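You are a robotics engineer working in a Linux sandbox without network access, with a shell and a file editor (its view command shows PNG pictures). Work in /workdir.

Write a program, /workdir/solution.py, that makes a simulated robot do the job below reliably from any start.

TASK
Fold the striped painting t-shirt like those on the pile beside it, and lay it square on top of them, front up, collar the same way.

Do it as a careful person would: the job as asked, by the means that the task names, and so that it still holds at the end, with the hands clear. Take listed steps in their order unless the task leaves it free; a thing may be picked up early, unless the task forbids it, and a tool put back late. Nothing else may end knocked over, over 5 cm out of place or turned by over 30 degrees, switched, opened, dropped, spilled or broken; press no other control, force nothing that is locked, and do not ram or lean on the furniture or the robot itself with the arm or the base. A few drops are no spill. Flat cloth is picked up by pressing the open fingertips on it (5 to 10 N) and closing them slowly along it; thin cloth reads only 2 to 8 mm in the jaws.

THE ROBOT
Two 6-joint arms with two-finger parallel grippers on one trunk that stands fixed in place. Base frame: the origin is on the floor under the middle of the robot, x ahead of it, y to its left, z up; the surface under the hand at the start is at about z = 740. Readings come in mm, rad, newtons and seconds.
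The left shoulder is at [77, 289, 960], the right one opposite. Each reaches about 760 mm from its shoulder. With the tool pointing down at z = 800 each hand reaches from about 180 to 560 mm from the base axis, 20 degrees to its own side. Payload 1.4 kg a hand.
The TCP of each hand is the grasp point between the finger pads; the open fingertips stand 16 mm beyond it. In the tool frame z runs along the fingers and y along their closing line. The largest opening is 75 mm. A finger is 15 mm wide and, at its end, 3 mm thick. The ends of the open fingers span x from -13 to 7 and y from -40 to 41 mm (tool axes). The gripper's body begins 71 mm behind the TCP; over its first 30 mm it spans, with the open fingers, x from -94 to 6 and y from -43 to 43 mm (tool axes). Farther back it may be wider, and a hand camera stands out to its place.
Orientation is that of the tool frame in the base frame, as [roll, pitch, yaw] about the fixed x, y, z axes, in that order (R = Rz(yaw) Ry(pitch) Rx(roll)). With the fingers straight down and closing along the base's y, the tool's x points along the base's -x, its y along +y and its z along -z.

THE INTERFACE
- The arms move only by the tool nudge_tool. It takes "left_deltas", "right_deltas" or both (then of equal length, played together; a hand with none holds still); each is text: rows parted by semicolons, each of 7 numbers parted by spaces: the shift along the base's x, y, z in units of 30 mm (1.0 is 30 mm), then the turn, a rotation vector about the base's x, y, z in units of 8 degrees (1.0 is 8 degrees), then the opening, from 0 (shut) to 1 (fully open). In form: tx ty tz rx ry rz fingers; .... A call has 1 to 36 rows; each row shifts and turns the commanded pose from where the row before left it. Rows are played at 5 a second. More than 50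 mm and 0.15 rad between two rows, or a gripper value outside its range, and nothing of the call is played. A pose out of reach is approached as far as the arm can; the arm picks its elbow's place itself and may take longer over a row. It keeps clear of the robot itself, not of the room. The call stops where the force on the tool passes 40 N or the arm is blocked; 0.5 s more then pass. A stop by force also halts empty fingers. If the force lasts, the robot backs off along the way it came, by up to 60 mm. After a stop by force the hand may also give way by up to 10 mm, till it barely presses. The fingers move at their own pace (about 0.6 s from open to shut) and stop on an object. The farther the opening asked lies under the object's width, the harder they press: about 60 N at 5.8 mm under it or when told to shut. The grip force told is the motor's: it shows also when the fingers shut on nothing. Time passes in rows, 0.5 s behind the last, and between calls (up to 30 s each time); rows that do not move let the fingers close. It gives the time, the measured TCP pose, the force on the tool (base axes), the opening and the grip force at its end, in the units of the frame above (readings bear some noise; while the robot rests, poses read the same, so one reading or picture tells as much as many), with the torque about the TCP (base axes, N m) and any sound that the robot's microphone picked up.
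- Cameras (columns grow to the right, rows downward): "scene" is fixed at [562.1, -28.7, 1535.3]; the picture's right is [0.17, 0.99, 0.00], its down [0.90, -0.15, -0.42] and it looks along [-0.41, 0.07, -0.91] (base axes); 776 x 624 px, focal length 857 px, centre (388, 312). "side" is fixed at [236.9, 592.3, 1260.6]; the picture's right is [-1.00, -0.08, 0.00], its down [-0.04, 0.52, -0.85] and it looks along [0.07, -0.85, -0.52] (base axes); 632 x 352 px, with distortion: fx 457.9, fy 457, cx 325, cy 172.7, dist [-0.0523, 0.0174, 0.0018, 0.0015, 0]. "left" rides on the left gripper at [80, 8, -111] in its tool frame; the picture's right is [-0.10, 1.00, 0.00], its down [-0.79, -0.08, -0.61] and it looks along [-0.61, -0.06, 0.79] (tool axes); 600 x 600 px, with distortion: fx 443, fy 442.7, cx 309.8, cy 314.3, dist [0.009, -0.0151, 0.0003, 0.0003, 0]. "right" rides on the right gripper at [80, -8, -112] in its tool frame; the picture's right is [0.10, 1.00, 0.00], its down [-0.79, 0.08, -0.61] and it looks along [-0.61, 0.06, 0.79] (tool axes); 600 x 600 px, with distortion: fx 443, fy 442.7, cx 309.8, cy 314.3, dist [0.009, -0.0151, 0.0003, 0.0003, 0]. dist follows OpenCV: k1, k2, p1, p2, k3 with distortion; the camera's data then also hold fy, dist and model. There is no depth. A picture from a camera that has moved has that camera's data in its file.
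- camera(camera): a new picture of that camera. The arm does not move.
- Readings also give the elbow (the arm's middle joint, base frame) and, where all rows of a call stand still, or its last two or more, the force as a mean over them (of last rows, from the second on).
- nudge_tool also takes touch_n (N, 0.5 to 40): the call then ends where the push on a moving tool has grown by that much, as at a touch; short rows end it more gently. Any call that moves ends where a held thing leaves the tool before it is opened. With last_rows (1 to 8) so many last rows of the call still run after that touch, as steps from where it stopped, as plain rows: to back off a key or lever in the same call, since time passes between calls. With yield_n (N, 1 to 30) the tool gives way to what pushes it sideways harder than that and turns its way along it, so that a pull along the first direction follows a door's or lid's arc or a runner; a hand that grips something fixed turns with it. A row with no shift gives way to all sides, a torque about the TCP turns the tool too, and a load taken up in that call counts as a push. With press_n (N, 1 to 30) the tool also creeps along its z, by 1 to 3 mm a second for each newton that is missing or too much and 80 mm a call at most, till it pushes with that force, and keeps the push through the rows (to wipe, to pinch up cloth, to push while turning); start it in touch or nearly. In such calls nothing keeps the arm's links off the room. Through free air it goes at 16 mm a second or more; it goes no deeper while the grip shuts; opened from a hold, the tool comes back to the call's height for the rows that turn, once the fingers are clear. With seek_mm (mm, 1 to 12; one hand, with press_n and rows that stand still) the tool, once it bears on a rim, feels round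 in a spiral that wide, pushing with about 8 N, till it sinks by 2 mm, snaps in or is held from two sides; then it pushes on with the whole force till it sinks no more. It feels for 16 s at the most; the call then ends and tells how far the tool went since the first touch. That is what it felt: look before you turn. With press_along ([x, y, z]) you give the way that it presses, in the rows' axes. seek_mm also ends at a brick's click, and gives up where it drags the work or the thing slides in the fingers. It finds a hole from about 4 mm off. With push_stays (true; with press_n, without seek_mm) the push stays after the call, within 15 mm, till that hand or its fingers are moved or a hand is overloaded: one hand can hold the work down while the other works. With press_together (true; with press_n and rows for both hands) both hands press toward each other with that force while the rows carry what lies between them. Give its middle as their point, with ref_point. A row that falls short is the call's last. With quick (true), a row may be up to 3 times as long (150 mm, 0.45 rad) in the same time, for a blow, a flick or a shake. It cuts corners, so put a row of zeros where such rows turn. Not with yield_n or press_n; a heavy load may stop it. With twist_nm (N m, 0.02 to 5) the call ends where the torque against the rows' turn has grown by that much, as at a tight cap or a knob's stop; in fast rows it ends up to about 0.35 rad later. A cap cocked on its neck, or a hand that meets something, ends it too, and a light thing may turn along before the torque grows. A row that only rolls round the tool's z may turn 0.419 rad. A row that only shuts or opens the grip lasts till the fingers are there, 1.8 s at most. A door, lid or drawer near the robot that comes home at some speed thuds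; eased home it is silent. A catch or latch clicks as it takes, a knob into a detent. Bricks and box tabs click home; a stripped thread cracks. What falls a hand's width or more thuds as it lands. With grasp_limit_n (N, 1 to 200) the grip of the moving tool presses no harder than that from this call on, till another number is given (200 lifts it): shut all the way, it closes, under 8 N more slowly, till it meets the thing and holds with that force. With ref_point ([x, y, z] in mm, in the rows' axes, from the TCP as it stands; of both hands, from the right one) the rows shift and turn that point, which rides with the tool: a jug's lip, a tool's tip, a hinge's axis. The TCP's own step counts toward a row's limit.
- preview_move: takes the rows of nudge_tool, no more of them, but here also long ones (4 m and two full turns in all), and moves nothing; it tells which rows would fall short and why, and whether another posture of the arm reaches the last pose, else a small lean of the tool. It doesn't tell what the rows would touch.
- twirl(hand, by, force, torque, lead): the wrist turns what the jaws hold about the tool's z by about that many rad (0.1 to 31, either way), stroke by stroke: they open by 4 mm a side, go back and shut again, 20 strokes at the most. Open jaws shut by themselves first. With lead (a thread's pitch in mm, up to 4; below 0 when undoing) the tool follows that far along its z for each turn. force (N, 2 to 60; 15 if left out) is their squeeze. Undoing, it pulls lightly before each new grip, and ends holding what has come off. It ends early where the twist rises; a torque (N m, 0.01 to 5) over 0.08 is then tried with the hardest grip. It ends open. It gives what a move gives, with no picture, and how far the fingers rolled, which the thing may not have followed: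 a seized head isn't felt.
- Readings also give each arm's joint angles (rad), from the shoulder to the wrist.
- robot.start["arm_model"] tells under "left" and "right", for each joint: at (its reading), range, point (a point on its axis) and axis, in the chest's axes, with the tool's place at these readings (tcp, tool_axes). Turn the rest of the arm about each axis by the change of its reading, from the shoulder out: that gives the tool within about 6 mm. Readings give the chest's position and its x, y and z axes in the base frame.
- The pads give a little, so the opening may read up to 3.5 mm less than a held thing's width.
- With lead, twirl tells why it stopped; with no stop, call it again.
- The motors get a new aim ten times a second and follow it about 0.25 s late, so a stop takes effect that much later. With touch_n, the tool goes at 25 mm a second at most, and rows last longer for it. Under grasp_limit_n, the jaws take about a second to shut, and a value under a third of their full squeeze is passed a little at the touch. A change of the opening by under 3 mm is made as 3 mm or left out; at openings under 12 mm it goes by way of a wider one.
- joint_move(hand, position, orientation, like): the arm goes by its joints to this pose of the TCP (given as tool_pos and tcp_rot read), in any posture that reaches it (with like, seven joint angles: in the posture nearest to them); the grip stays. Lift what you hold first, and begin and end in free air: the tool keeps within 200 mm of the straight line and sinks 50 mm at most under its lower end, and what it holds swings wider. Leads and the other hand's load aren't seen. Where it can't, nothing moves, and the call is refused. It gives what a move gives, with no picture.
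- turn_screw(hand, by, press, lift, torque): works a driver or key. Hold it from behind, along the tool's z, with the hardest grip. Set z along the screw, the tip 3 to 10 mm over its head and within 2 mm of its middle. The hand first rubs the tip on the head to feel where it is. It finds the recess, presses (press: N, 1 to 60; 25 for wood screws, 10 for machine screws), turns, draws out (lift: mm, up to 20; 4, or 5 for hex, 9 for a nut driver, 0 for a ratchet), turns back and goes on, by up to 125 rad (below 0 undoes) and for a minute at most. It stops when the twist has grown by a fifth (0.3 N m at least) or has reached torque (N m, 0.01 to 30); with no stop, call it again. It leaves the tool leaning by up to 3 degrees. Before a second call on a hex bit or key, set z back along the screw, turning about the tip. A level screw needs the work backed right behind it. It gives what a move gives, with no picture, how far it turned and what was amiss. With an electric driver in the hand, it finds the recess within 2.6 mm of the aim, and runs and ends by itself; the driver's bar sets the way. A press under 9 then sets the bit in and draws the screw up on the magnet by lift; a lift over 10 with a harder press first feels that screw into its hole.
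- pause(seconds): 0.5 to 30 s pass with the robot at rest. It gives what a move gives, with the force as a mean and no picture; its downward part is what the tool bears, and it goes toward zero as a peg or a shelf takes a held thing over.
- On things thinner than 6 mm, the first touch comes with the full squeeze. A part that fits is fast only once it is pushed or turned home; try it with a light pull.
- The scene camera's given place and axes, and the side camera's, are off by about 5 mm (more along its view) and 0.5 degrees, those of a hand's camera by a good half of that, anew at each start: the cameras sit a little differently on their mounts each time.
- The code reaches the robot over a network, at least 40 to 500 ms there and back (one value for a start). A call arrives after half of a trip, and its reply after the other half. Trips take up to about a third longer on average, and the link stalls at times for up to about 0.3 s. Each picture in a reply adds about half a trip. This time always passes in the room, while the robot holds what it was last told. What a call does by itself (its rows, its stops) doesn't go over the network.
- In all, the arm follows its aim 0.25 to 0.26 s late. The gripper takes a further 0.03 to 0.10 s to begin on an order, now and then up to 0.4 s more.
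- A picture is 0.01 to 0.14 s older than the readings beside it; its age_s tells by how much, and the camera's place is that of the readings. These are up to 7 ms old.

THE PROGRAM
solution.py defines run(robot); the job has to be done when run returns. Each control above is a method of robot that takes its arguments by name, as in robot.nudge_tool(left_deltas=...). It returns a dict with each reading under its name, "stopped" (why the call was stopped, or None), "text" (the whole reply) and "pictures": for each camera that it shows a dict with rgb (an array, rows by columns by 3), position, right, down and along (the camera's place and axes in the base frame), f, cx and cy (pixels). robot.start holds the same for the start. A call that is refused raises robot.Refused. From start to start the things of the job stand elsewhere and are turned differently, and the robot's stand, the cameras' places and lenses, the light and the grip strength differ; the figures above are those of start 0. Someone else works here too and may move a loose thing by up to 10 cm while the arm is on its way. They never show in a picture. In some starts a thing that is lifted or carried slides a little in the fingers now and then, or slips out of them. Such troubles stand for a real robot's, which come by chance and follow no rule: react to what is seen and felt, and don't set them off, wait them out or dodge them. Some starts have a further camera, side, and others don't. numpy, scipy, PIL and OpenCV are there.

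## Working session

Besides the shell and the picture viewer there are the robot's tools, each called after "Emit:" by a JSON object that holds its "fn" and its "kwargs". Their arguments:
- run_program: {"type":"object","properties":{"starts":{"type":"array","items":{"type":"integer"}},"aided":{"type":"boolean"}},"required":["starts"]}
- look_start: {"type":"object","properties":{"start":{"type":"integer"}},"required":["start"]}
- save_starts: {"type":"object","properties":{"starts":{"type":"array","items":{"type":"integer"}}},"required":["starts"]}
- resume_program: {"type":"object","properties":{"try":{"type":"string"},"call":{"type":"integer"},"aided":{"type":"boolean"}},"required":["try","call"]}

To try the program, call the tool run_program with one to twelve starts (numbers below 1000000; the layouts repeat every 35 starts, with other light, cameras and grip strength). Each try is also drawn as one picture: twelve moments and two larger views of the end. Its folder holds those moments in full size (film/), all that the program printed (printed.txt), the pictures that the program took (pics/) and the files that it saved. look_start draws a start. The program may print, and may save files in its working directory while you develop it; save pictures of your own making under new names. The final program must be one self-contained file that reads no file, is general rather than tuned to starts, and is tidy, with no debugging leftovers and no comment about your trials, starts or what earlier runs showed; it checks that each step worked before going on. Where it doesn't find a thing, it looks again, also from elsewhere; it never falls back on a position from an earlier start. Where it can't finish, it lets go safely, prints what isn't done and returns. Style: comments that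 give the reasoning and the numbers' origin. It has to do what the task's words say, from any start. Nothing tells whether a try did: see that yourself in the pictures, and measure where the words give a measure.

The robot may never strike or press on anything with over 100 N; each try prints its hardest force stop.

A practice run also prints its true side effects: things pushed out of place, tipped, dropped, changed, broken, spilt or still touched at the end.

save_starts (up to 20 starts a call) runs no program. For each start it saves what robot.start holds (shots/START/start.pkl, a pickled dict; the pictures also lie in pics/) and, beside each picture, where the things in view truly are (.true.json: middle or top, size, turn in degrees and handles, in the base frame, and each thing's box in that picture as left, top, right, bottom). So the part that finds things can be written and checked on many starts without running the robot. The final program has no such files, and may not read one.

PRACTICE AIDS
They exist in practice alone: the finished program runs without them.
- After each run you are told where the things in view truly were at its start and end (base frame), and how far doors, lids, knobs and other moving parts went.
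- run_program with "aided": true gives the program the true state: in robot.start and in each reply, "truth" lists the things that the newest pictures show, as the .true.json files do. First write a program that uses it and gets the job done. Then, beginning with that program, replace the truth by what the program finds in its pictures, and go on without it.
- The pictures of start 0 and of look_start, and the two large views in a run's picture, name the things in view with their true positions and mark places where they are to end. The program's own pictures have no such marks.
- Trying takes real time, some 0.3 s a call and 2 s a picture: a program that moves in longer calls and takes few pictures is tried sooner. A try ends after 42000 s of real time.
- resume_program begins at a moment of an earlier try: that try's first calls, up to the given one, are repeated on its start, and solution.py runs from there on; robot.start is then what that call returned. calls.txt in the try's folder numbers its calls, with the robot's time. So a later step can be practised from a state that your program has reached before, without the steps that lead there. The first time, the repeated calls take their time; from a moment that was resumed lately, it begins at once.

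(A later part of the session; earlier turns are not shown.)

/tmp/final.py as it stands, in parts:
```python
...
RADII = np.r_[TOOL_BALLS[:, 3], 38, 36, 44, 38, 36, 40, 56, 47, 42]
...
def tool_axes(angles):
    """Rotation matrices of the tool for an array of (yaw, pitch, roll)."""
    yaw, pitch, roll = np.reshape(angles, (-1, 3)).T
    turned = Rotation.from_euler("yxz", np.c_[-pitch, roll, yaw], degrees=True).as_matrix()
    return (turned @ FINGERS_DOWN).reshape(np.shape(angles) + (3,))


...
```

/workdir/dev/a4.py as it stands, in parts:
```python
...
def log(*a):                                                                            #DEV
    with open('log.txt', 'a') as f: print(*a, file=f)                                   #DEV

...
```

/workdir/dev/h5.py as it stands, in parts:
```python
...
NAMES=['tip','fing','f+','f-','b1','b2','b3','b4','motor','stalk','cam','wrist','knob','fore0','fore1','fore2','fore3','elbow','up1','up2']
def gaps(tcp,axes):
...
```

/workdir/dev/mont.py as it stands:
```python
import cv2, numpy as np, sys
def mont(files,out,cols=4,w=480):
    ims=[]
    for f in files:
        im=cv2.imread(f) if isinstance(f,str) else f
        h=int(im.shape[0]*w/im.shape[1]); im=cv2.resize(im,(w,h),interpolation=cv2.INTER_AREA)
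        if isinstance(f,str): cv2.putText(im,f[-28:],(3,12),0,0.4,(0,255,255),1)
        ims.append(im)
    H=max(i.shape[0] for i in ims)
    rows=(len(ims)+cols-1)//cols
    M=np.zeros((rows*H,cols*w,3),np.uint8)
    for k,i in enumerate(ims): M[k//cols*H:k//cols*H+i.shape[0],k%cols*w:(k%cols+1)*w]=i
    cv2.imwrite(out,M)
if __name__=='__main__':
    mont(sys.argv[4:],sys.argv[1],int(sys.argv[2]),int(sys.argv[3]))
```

```bash
cd /workdir; cat > /tmp/q3.py <<'E'
import sys; sys.argv=['x']
exec(open('/workdir/dev/h5.py').read().split("if __name__")[0])
np.set_printoptions(suppress=True,precision=0,linewidth=200)
def top(st,n=3,off=[0]*6):
    st=np.reshape(st,(2,6)); ax=tool_axes(st[:,3:]); tcp=st[:,:3]+np.reshape(off,(2,3))-16*ax[...,2]
    g=gaps(tcp,ax); b=g[3]
    d=np.linalg.norm(b[0][:,None]-b[1][None],axis=2)-RADII[:,None]-RADII
    out=[]
    for k in np.argsort(d.ravel())[:n]:
        i,j=np.unravel_index(k,d.shape); out.append('%.0f %s-%s'%(d[i,j],NAMES[i],NAMES[j]))
    return out, 'slack', (100*g[4].min(1)).round()
print('209',top([218,-77,747,0,-21,0,561,11,744,23,24,0],5,[-2.8,3.5,-1.6,1.3,.5,-2.8]))
for base in ([218,-77,747,0,-21,0,561,11,744,23,24,0],[213,-98,750,3,-41,0,535,49,744,35,27,0]):
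  print(base)
  for ly in (base[3]+20,base[3],base[3]-25):
    for lp in (-12,-25,-40):
      for rp in (24,34):
        s=list(base); s[4]=lp; s[3]=ly; s[10]=rp; print(' Ly',ly,'Lp',lp,'Rp',rp,*top(s))
print('clamp')
for base in ([345,-160,751,-94,0,40,514,-191,751,-12,-12,0],[330,-180,751,-94,0,40,490,-215,751,-12,-12,0]):
  for lp in (0,8,16,24):
    for rp in (-12,-8):
        s=list(base); s[4]=lp; s[10]=rp; print(' Lp',lp,'Rp',rp,*top(s))
E
python3 /tmp/q3.py
```

```text
209 (['-11 fore0-elbow', '9 fore0-fore3', '11 fore1-elbow', '17 fore1-fore3', '17 fore0-fore2'], 'slack', array([49., -4.]))
[218, -77, 747, 0, -21, 0, 561, 11, 744, 23, 24, 0]
 Ly 20 Lp -12 Rp 24 ['6 fore0-elbow', '27 fore0-fore3', '36 knob-elbow'] slack [74. -3.]
 Ly 20 Lp -12 Rp 34 ['36 fore0-fore2', '46 fore0-elbow', '49 fore0-fore1'] slack [74. 40.]
 Ly 20 Lp -25 Rp 24 ['27 fore0-fore2', '28 fore0-elbow', '36 fore0-fore3'] slack [68. -3.]
 Ly 20 Lp -25 Rp 34 ['24 fore0-fore1', '34 fore0-fore2', '43 fore1-fore2'] slack [68. 40.]
 Ly 20 Lp -40 Rp 24 ['-12 knob-cam', '23 wrist-cam', '37 fore0-fore1'] slack [51. -3.]
 Ly 20 Lp -40 Rp 34 ['-13 knob-cam', '18 fore0-fore0', '24 fore0-fore1'] slack [51. 40.]
 Ly 0 Lp -12 Rp 24 ['-23 fore0-elbow', '8 fore0-fore3', '16 fore1-elbow'] slack [61. -3.]
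 Ly 0 Lp -12 Rp 34 ['24 fore0-fore2', '26 fore0-elbow', '34 fore1-elbow'] slack [61. 40.]
 Ly 0 Lp -25 Rp 24 ['-0 fore0-elbow', '11 fore1-elbow', '14 fore1-fore3'] slack [39. -3.]
 Ly 0 Lp -25 Rp 34 ['17 fore0-fore1', '19 fore1-fore2', '21 fore0-fore2'] slack [39. 40.]
 Ly 0 Lp -40 Rp 24 ['21 wrist-cam', '24 fore1-fore2', '28 knob-cam'] slack [ 2. -3.]
 Ly 0 Lp -40 Rp 34 ['17 fore1-fore1', '21 wrist-cam', '21 knob-cam'] slack [ 2. 40.]
 Ly -25 Lp -12 Rp 24 ['-53 fore0-elbow', '-15 fore1-elbow', '-2 fore0-up1'] slack [40. -3.]
 Ly -25 Lp -12 Rp 34 ['5 fore0-elbow', '8 fore1-elbow', '28 fore1-fore3'] slack [40. 40.]
 Ly -25 Lp -25 Rp 24 ['-28 fore1-elbow', '-23 fore0-elbow', '10 fore1-fore3'] slack [-3. -3.]
 Ly -25 Lp -25 Rp 34 ['25 fore1-elbow', '28 fore1-fore2', '38 fore0-elbow'] slack [-3. 40.]
 Ly -25 Lp -40 Rp 24 ['10 fore1-elbow', '23 fore2-elbow', '39 fore0-elbow'] slack [-50.  -3.]
 Ly -25 Lp -40 Rp 34 ['53 fore1-fore1', '56 fore1-fore2', '61 fore2-fore2'] slack [-50.  40.]
[213, -98, 750, 3, -41, 0, 535, 49, 744, 35, 27, 0]
 Ly 23 Lp -12 Rp 24 ['-23 fore0-elbow', '6 fore0-fore3', '14 fore1-elbow'] slack [65. -2.]
 Ly 23 Lp -12 Rp 34 ['22 fore0-fore2', '25 fore0-elbow', '33 fore1-elbow'] slack [65. 42.]
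 Ly 23 Lp -25 Rp 24 ['6 fore0-elbow', '13 fore0-fore2', '16 fore1-fore3'] slack [70. -2.]
 Ly 23 Lp -25 Rp 34 ['15 fore0-fore1', '20 fore1-fore2', '20 fore0-fore2'] slack [70. 42.]
 Ly 23 Lp -40 Rp 24 ['10 knob-cam', '14 fore1-fore2', '19 wrist-cam'] slack [56. -2.]
 Ly 23 Lp -40 Rp 34 ['8 knob-cam', '9 fore1-fore1', '16 fore0-fore1'] slack [56. 42.]
 Ly 3 Lp -12 Rp 24 ['-47 fore0-elbow', '-14 fore1-elbow', '-2 fore0-fore3'] slack [58. -2.]
 Ly 3 Lp -12 Rp 34 ['10 fore0-elbow', '11 fore1-elbow', '18 fore1-fore3'] slack [58. 42.]
 Ly 3 Lp -25 Rp 24 ['-13 fore1-elbow', '-12 fore0-elbow', '-7 fore1-fore3'] slack [32. -2.]
 Ly 3 Lp -25 Rp 34 ['4 fore1-fore2', '21 fore0-fore2', '24 fore0-fore1'] slack [32. 42.]
 Ly 3 Lp -40 Rp 24 ['18 fore1-fore2', '23 fore1-elbow', '24 fore2-fore2'] slack [-2. -2.]
 Ly 3 Lp -40 Rp 34 ['14 fore1-fore1', '27 fore2-fore1', '29 fore1-fore2'] slack [-2. 42.]
 Ly -22 Lp -12 Rp 24 ['-63 fore0-elbow', '-46 fore1-elbow', '-16 fore0-up1'] slack [27. -2.]
 Ly -22 Lp -12 Rp 34 ['-11 fore1-elbow', '-2 fore0-elbow', '16 fore1-fore3'] slack [27. 42.]
 Ly -22 Lp -25 Rp 24 ['-36 fore1-elbow', '-15 fore0-elbow', '-2 fore2-elbow'] slack [-15.  -2.]
 Ly -22 Lp -25 Rp 34 ['25 fore1-elbow', '34 fore1-fore2', '39 fore0-elbow'] slack [-15.  42.]
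 Ly -22 Lp -40 Rp 24 ['5 fore2-elbow', '7 fore1-elbow', '38 fore2-fore3'] slack [-59.  -2.]
 Ly -22 Lp -40 Rp 34 ['49 fore2-fore2', '54 fore2-fore1', '59 fore1-fore2'] slack [-59.  42.]
clamp
 Lp 0 Rp -12 ['-14 knob-up1', '-8 knob-up2', '14 fore0-up2'] slack [ 25. -31.]
 Lp 0 Rp -8 ['-12 knob-up1', '-7 knob-up2', '13 fore0-up1'] slack [ 25. -16.]
 Lp 8 Rp -12 ['-14 knob-up1', '-4 knob-up2', '20 knob-elbow'] slack [ 60. -31.]
 Lp 8 Rp -8 ['-14 knob-up1', '-3 knob-up2', '21 knob-elbow'] slack [ 60. -16.]
 Lp 16 Rp -12 ['2 knob-up1', '16 knob-up2', '27 knob-elbow'] slack [ 93. -31.]
 Lp 16 Rp -8 ['1 knob-up1', '16 knob-up2', '27 knob-elbow'] slack [ 93. -16.]
 Lp 24 Rp -12 ['26 knob-up1', '41 knob-elbow', '43 knob-up2'] slack [111. -31.]
 Lp 24 Rp -8 ['25 knob-up1', '40 knob-elbow', '43 knob-up2'] slack [111. -16.]
 Lp 0 Rp -12 ['3 fore0-up2', '5 knob-up2', '19 fore0-up1'] slack [ 8. -4.]
 Lp 0 Rp -8 ['10 fore0-up2', '24 knob-up2', '27 fore0-up1'] slack [ 8. 11.]
 Lp 8 Rp -12 ['-0 knob-up2', '14 knob-up1', '38 fore0-up2'] slack [44. -4.]
 Lp 8 Rp -8 ['17 knob-up2', '35 knob-up1', '43 fore0-up2'] slack [44. 11.]
 Lp 16 Rp -12 ['11 knob-up2', '19 knob-up1', '55 knob-elbow'] slack [78. -4.]
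 Lp 16 Rp -8 ['25 knob-up2', '37 knob-up1', '72 knob-elbow'] slack [78. 11.]
 Lp 24 Rp -12 ['34 knob-up2', '35 knob-up1', '63 knob-elbow'] slack [108.  -4.]
 Lp 24 Rp -8 ['45 knob-up2', '50 knob-up1', '78 knob-elbow'] slack [108.  11.]
```

```bash
cd /workdir; cat > /tmp/q4.py <<'E'
import glob,re,numpy as np
num=lambda s:[float(x) for x in re.findall(r'-?\d+\.?\d*',s)]
rows=[]
for d in sorted(glob.glob('runs/01[6-9]_*')+glob.glob('runs/02[023]_*')):
    L=open(d+'/log.txt').read().split('\n')
    for k,l in enumerate(L):
        if re.match(r'(\.\.|!!) pinch ',l):
            st=np.array(num(l.split('end')[1])).reshape(2,6)
            g=[x for x in L[k:k+9] if 'GRIP' in x]
            if g: rows.append((st[1,4],st[0,4],st[0,3],np.hypot(st[1,0]-60,st[1,1]+300),*num(g[0])[:2]))
            break
rows=np.array(rows)
for lo,hi in ((-20,10),(10,18),(18,22),(22,26),(26,30),(30,50)):
    r=rows[(rows[:,0]>=lo)&(rows[:,0]<hi)]
    print('Rp',lo,hi,len(r),'r',r[:,3].mean().round() if len(r) else '', 'wR',np.sort(r[:,5]))
for lo,hi in ((-50,-30),(-30,-20),(-20,-12),(-12,-4),(-4,30)):
    r=rows[(rows[:,1]>=lo)&(rows[:,1]<hi)]
    print('Lp',lo,hi,len(r),'wL',np.sort(r[:,4]))
E
python3 /tmp/q4.py
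```

```text
Rp -20 10 1 r 521.0 wR [3.1]
Rp 10 18 11 r 551.0 wR [3.  3.1 3.1 3.1 3.2 3.2 3.2 3.2 3.2 3.2 3.3]
Rp 18 22 20 r 563.0 wR [2.9 2.9 2.9 2.9 2.9 2.9 3.  3.  3.  3.1 3.1 3.1 3.1 3.1 3.2 3.2 3.2 3.2
 3.3 3.3]
Rp 22 26 29 r 582.0 wR [2.7 2.8 2.8 2.9 2.9 2.9 3.  3.  3.  3.1 3.1 3.1 3.1 3.1 3.1 3.2 3.2 3.2
 3.2 3.2 3.2 3.2 3.3 3.3 3.3 3.4 3.4 3.4 6.6]
Rp 26 30 15 r 594.0 wR [2.8 2.9 2.9 3.  3.1 3.1 3.1 3.1 3.1 3.2 3.2 3.4 3.4 3.8 4.5]
Rp 30 50 7 r 602.0 wR [2.7 2.9 3.2 3.2 3.4 3.5 4.5]
Lp -50 -30 12 wL [2.7 3.  3.  3.  3.1 3.1 3.1 3.2 4.8 5.7 6.1 6.6]
Lp -30 -20 44 wL [2.9 2.9 2.9 2.9 3.  3.  3.  3.  3.  3.1 3.1 3.1 3.1 3.1 3.1 3.1 3.1 3.1
 3.2 3.2 3.2 3.2 3.2 3.2 3.2 3.2 3.2 3.2 3.2 3.2 3.3 3.3 3.3 3.4 3.4 3.4
 3.4 3.5 3.5 3.5 3.5 3.6 3.6 3.6]
Lp -20 -12 18 wL [3.  3.  3.  3.1 3.1 3.2 3.2 3.2 3.2 3.3 3.3 3.3 3.4 3.4 3.4 3.4 3.5 6.4]
Lp -12 -4 9 wL [3.  3.  3.  3.3 3.3 3.3 3.4 3.6 4.2]
Lp -4 30 0 wL []
```

```bash
cd /workdir; python3 dev/mont.py /tmp/b.png 4 480 runs/023_start287/top05_shape.png runs/023_start287/top06_shape.png runs/023_start287/top12_hem.png runs/023_start287/top13_done.png; cat dev/crop.py | head -20; cat dev/h4.py; grep -E "SHAPE|edges|GRIP|S4 length|RESULT|FAILED|TROUBLE" runs/023_start287/log.txt | cut -c1-220
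```

```text
import cv2, numpy as np, sys, glob
# crop.py OUT cols x0,x1,y0,y1 scale files ; top maps are x up,y left; CORNER=(130,-720), 660x1260
out, cols = sys.argv[1], int(sys.argv[2]); x0,x1,y0,y1 = map(int, sys.argv[3].split(',')); sc=float(sys.argv[4])
ims=[]
for f in sys.argv[5:]:
    im=cv2.imread(f); H,W=im.shape[:2]
    r0,r1=H-(x1-130),H-(x0-130); c0,c1=W-(y1+720),W-(y0+720)
    c=im[max(r0,0):r1,max(c0,0):c1].copy(); c=cv2.resize(c,None,fx=sc,fy=sc,interpolation=cv2.INTER_AREA if sc<1 else cv2.INTER_CUBIC)
    for x in range((x0//100+1)*100,x1,100): cv2.line(c,(0,int((x1-x)*sc)),(8,int((x1-x)*sc)),(0,255,255),1); cv2.putText(c,str(x),(10,int((x1-x)*sc)+4),0,.35,(0,255,255),1)
    for y in range((y0//100+1)*100,y1,100): cv2.line(c,(int((y1-y)*sc),c.shape[0]-8),(int((y1-y)*sc),c.shape[0]),(0,255,255),1); cv2.putText(c,str(y),(int((y1-y)*sc)-10,c.shape[0]-10),0,.35,(0,255,255),1)
    cv2.putText(c,f.replace('runs/',''),(40,12),0,.4,(0,255,255),1); ims.append(c)
h,w=ims[0].shape[:2]; rows=(len(ims)+cols-1)//cols
M=np.zeros((rows*h,cols*w,3),np.uint8)
for k,i in enumerate(ims): M[k//cols*h:k//cols*h+i.shape[0],k%cols*w:k%cols*w+i.shape[1]]=i
cv2.imwrite(out,M)
import glob,re,numpy as np,sys,cv2,os
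num=lambda s:[float(x) for x in re.findall(r'-?\d+\.?\d*',s)]
ims=[]
for d in sorted(sum([glob.glob(p) for p in sys.argv[1:]],[])):
    L=open(d+'/log.txt').read().split('\n')
    i=max(k for k,l in enumerate(L) if l.startswith('    edges'))
    e=num(L[i]); pin=[num(l) for l in L[i:] if l.startswith('    pinch')][0]
    g=[num(l) for l in L[i:] if 'GRIP' in l][0]
    s0=num([l for l in L[:i] if 'SHAPE' in l][-1]); s1=num([l for l in L[i:] if 'SHAPE' in l][0])
    j=[k for k,l in enumerate(L) if l.startswith('[S3]')][0]; off=num(L[j+1])
    a=np.radians(s0[0]); al=np.array([-np.sin(a),np.cos(a)])
    print(d[5:8],d[-3:],'flaps',e[4:],'cuff from collar %.0f'%(np.array(e[2:4])@al-s0[1]),'grip',g[:2],'lagR',g[4:],'endoffR',off[3:6],'w before',s0[-5:],'after',s1[-5:],'ang %.0f %.0f'%(s0[0],s1[0]))
    row=[]
    for f in sorted(glob.glob(d+'/top*_shape.png'))[:2]:
        im=cv2.imread(f); H,W=im.shape[:2]
        px=lambda x,y:(int(W-1-(y+720)),int(H-1-(x-130)))
        if not row: cv2.circle(im,px(*pin[2:4]),3,(0,0,255),-1)
        c=px(610,260); row.append(im[c[1]:c[1]+370,c[0]:c[0]+310])
    t=np.vstack([row[0],row[1][:290]]); t=cv2.resize(t,None,fx=.82,fy=.82,interpolation=cv2.INTER_AREA)
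    cv2.putText(t,d[-12:],(4,14),0,0.45,(0,255,255),1); ims.append(t)
while len(ims)%6: ims.append(0*ims[0])
cv2.imwrite('/tmp/b.png',np.vstack([np.hstack(ims[i:i+6]) for i in range(0,len(ims),6)]))
    GRIP [3.4 3.1] lag [-1.4  0.  -1.  -1.6]
    SHAPE angle -13.6 ends [ 77.9 512.3] corners [283.  138.2 540.1  95.2] [288.5 507.4 541.6 509. ] widths [242.5 327.5 239.2 250.9 248. ]
    edges [396.4 412.9 259.2 157.4] flaps [ 69.2 143.3]
    GRIP [2.9 2.7] lag [ 1.  -3.9  5.3 -5.8]
    SHAPE angle -12.5 ends [ 68.  504.1] corners [358.   93.7 540.2  86.9] [363.6 498.9 542.4 501.2] widths [181.1 179.4 172.7 178.5 175.9]
    GRIP [2.3 3.4] lag [ 8.7  5.4 -2.9 11.4]
    S4 length 387 span 145 aside -3 skew -2.7
    RESULT [ 5.3 -1.3] [12.9 29.8]
TROUBLE check_stack Trouble("it stands out over the pile's edge by 30 mm")
FAILED it stands out over the pile's edge by 30 mm
```

```bash
cd /workdir; python3 dev/crop.py /tmp/b.png 6 200,600,-80,260 0.85 $(for d in runs/023_*; do ls $d/top*_shape.png | head -1; done) $(for d in runs/022_*; do ls $d/top*_shape.png | head -1; done)
```

```text
(no output)
```

View /tmp/b.png

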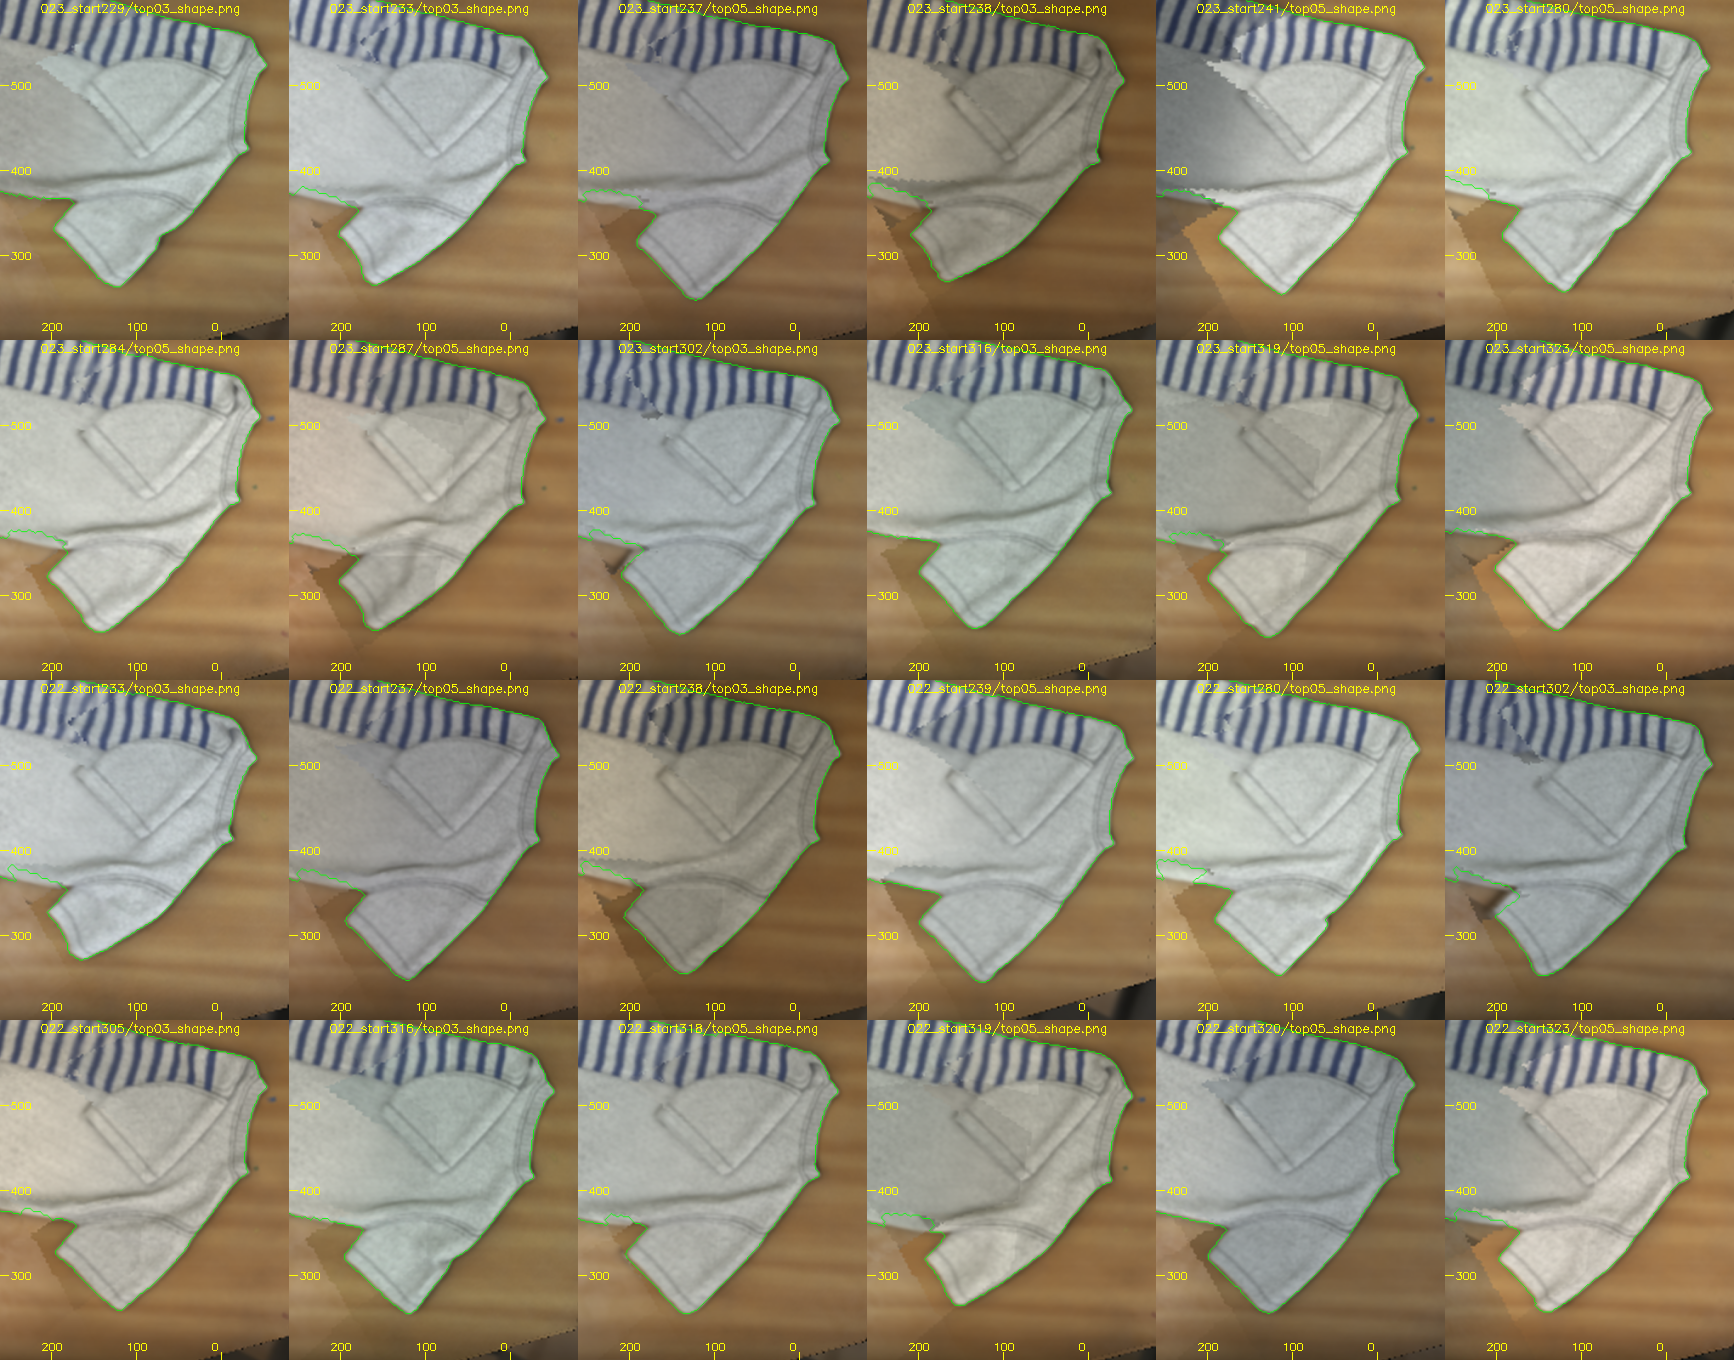

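```bash
cd /workdir; python3 dev/h4.py 'runs/02[023]_*' | cut -c1-230
```

```text
020 262 flaps [69.0, 148.4] cuff from collar 108 grip [4.7, 2.6] lagR [3.5, -5.1] endoffR [-1.6, 3.8, 2.9] w before [261.9, 319.8, 238.7, 249.9, 248.3] after [175.3, 176.7, 179.9, 184.7, 183.8] ang -14 -13
020 276 flaps [65.6, 147.9] cuff from collar 111 grip [4.1, 2.9] lagR [4.0, -4.2] endoffR [-3.5, 1.5, 1.6] w before [260.9, 319.5, 243.4, 248.8, 245.9] after [173.3, 173.3, 177.1, 184.0, 178.4] ang -13 -13
020 280 flaps [69.5, 144.1] cuff from collar 107 grip [2.9, 2.5] lagR [6.4, -4.4] endoffR [-5.6, 0.4, 1.8] w before [258.4, 317.3, 244.0, 251.5, 249.1] after [182.8, 182.3, 184.4, 186.3, 179.6] ang -13 -12
020 281 flaps [58.0, 148.2] cuff from collar 126 grip [2.8, 3.1] lagR [5.1, -3.3] endoffR [-4.7, 0.5, 0.0] w before [243.3, 331.0, 241.3, 242.1, 236.3] after [179.3, 178.5, 174.1, 181.2, 173.0] ang -13 -11
020 282 flaps [66.6, 148.8] cuff from collar 109 grip [3.2, 3.8] lagR [6.0, -5.7] endoffR [-4.1, 1.7, 1.1] w before [262.5, 319.8, 248.2, 248.8, 244.3] after [171.7, 174.0, 174.8, 175.9, 168.3] ang -13 -12
020 284 flaps [61.3, 147.7] cuff from collar 145 grip [2.7, 3.4] lagR [5.1, -5.5] endoffR [-4.3, 0.6, 3.7] w before [237.1, 328.8, 244.6, 248.5, 239.8] after [177.2, 173.7, 172.5, 183.2, 173.9] ang -12 -12
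020 287 flaps [69.0, 142.6] cuff from collar 139 grip [2.9, 3.8] lagR [3.3, -4.2] endoffR [-5.7, 0.6, -2.2] w before [240.1, 326.7, 249.7, 251.5, 250.0] after [176.1, 177.3, 175.3, 183.6, 178.5] ang -13 -11
020 288 flaps [63.1, 148.7] cuff from collar 121 grip [3.2, 4.0] lagR [3.0, -5.3] endoffR [-2.6, -1.5, 1.8] w before [251.1, 331.0, 234.5, 248.6, 241.7] after [186.3, 181.1, 183.8, 184.3, 177.1] ang -15 -14
020 293 flaps [69.5, 143.5] cuff from collar 109 grip [2.9, 3.0] lagR [3.4, -5.4] endoffR [-3.6, 1.4, 2.9] w before [251.2, 316.6, 244.7, 251.5, 250.0] after [178.6, 178.0, 178.5, 185.2, 182.9] ang -13 -12
020 302 flaps [57.8, 150.7] cuff from collar 128 grip [3.6, 2.7] lagR [4.7, -2.2] endoffR [-3.1, -1.0, -0.4] w before [242.1, 331.1, 236.4, 242.4, 235.9] after [182.9, 181.1, 176.7, 187.5, 185.6] ang -13 -13
020 304 flaps [66.4, 144.4] cuff from collar 107 grip [3.2, 2.5] lagR [3.8, -7.6] endoffR [-3.0, 4.8, 3.0] w before [258.2, 318.6, 242.6, 250.3, 246.5] after [180.7, 177.7, 174.8, 178.8, 171.8] ang -14 -13
020 305 flaps [68.2, 146.1] cuff from collar 108 grip [5.7, 2.9] lagR [5.6, -3.9] endoffR [-3.3, 2.7, 4.1] w before [263.4, 316.6, 234.1, 248.8, 249.2] after [174.9, 172.8, 171.4, 170.8, 160.6] ang -13 -12
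022 233 flaps [64.3, 143.3] cuff from collar 148 grip [3.5, 3.7] lagR [3.5, -5.0] endoffR [-4.9, 1.6, 1.8] w before [233.9, 323.0, 249.6, 248.3, 239.7] after [177.3, 172.2, 169.1, 180.4, 175.0] ang -13 -12
022 237 flaps [69.2, 153.8] cuff from collar 112 grip [4.3, 2.9] lagR [2.4, -4.9] endoffR [-3.4, 0.1, 0.4] w before [262.9, 327.6, 240.7, 253.1, 245.8] after [177.1, 175.7, 175.0, 181.1, 173.2] ang -14 -13
022 238 flaps [59.0, 147.4] cuff from collar 119 grip [3.1, 3.1] lagR [3.5, -4.4] endoffR [-2.2, 2.2, 5.0] w before [255.6, 324.7, 235.1, 243.0, 237.7] after [179.8, 175.1, 172.7, 184.8, 178.3] ang -13 -13
022 239 flaps [67.6, 152.2] cuff from collar 109 grip [2.7, 2.1] lagR [5.4, -4.9] endoffR [-3.6, 3.1, -0.0] w before [267.9, 323.0, 244.5, 249.3, 246.0] after [181.5, 178.3, 181.5, 186.4, 180.8] ang -14 -13
022 280 flaps [68.5, 143.9] cuff from collar 103 grip [3.1, 2.5] lagR [6.1, -4.0] endoffR [-5.1, 0.1, 1.9] w before [261.0, 313.1, 243.1, 249.5, 248.3] after [184.1, 184.3, 184.5, 186.6, 183.3] ang -13 -12
022 302 flaps [58.6, 145.2] cuff from collar 135 grip [2.9, 2.4] lagR [3.0, -1.9] endoffR [-2.3, -0.2, -5.1] w before [235.1, 326.1, 232.5, 241.3, 235.3] after [179.6, 175.5, 171.6, 182.0, 178.1] ang -13 -13
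022 305 flaps [67.5, 144.7] cuff from collar 104 grip [4.7, 4.2] lagR [4.4, -4.7] endoffR [-1.8, 0.6, 4.0] w before [265.6, 312.3, 238.1, 249.8, 247.5] after [178.0, 173.7, 175.6, 177.6, 174.7] ang -15 -14
022 316 flaps [65.4, 152.8] cuff from collar 111 grip [3.2, 2.8] lagR [5.1, -4.3] endoffR [-4.2, 2.8, 3.2] w before [246.9, 324.5, 250.3, 249.0, 239.9] after [172.8, 171.0, 174.5, 177.7, 169.6] ang -12 -12
022 318 flaps [67.5, 150.3] cuff from collar 119 grip [2.9, 2.5] lagR [3.6, -5.6] endoffR [-3.7, 2.4, 1.9] w before [254.7, 330.0, 247.8, 250.4, 250.0] after [181.5, 179.6, 171.8, 181.6, 178.5] ang -12 -12
022 319 flaps [72.2, 143.9] cuff from collar 142 grip [5.6, 3.9] lagR [2.3, -3.3] endoffR [-2.4, 1.3, 0.5] w before [245.9, 324.5, 236.1, 252.9, 250.2] after [178.8, 169.4, 169.3, 175.0, 171.9] ang -13 -12
022 320 flaps [66.2, 150.0] cuff from collar 109 grip [3.1, 2.4] lagR [4.1, -3.5] endoffR [-5.3, 3.7, 2.6] w before [265.8, 324.0, 249.8, 252.7, 233.8] after [176.8, 177.1, 180.4, 181.1, 163.0] ang -14 -13
022 323 flaps [67.0, 145.5] cuff from collar 127 grip [3.1, 2.8] lagR [4.8, -6.1] endoffR [-4.4, 0.7, 1.7] w before [250.2, 327.6, 234.9, 249.4, 246.3] after [183.8, 179.9, 177.7, 182.7, 177.0] ang -13 -12
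023 229 flaps [67.1, 140.8] cuff from collar 110 grip [3.0, 4.1] lagR [4.4, -5.0] endoffR [-3.5, 3.7, 3.2] w before [243.1, 319.6, 250.8, 253.2, 246.5] after [179.4, 177.2, 178.8, 182.4, 173.1] ang -14 -13
023 233 flaps [64.3, 148.1] cuff from collar 138 grip [3.5, 5.1] lagR [5.1, -5.0] endoffR [-1.6, 9.3, 5.9] w before [242.0, 327.9, 238.2, 249.3, 238.2] after [177.9, 171.4, 164.9, 175.3, 170.1] ang -14 -12
023 237 flaps [67.4, 151.4] cuff from collar 117 grip [3.2, 2.9] lagR [3.7, -3.8] endoffR [-1.9, 2.5, 4.9] w before [263.4, 327.3, 230.4, 250.5, 246.0] after [181.2, 174.3, 169.4, 177.8, 173.1] ang -13 -12
023 238 flaps [62.3, 139.9] cuff from collar 145 grip [3.1, 3.1] lagR [4.0, -4.1] endoffR [-4.0, 6.1, 4.5] w before [238.6, 322.1, 233.8, 247.9, 242.5] after [189.4, 176.6, 172.6, 177.9, 175.9] ang -14 -12
023 241 flaps [70.2, 146.8] cuff from collar 104 grip [3.2, 3.2] lagR [2.1, -5.6] endoffR [-1.8, 1.4, 1.7] w before [261.9, 314.9, 238.2, 252.7, 244.9] after [175.4, 172.9, 172.2, 178.9, 164.4] ang -14 -13
023 280 flaps [58.3, 145.0] cuff from collar 110 grip [2.9, 2.6] lagR [6.2, -5.3] endoffR [-4.3, 1.9, 1.8] w before [237.6, 317.4, 232.5, 242.7, 238.6] after [181.6, 178.5, 182.6, 184.4, 182.2] ang -13 -12
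023 284 flaps [63.4, 146.3] cuff from collar 123 grip [4.2, 2.9] lagR [4.0, -5.0] endoffR [-3.9, 3.5, 2.7] w before [254.6, 330.5, 237.2, 249.9, 240.6] after [186.8, 180.3, 175.1, 185.9, 179.4] ang -14 -13
023 287 flaps [69.2, 143.3] cuff from collar 136 grip [2.9, 2.7] lagR [5.3, -5.8] endoffR [-5.6, 3.3, -0.9] w before [242.5, 327.5, 239.2, 250.9, 248.0] after [181.1, 179.4, 172.7, 178.5, 175.9] ang -14 -12
023 302 flaps [52.0, 144.0] cuff from collar 126 grip [2.8, 2.7] lagR [4.8, -4.7] endoffR [-4.9, 4.1, 2.5] w before [242.1, 323.2, 233.3, 239.9, 232.7] after [189.4, 177.9, 165.8, 176.6, 172.4] ang -13 -12
023 316 flaps [59.1, 151.2] cuff from collar 128 grip [3.0, 2.8] lagR [6.4, -4.6] endoffR [-4.3, 4.5, 3.5] w before [244.5, 332.1, 248.2, 247.8, 235.4] after [177.8, 173.9, 171.4, 176.1, 169.4] ang -12 -11
023 319 flaps [69.6, 153.2] cuff from collar 116 grip [2.9, 2.9] lagR [3.3, -3.9] endoffR [-1.7, 1.9, -1.8] w before [255.1, 327.2, 237.6, 250.6, 244.9] after [177.9, 173.9, 174.5, 174.9, 168.2] ang -13 -12
023 323 flaps [63.3, 145.2] cuff from collar 117 grip [3.6, 2.8] lagR [3.7, -3.7] endoffR [-3.9, 1.1, 2.4] w before [248.3, 323.7, 239.7, 247.8, 240.5] after [180.9, 179.9, 176.9, 183.5, 177.8] ang -14 -13
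```

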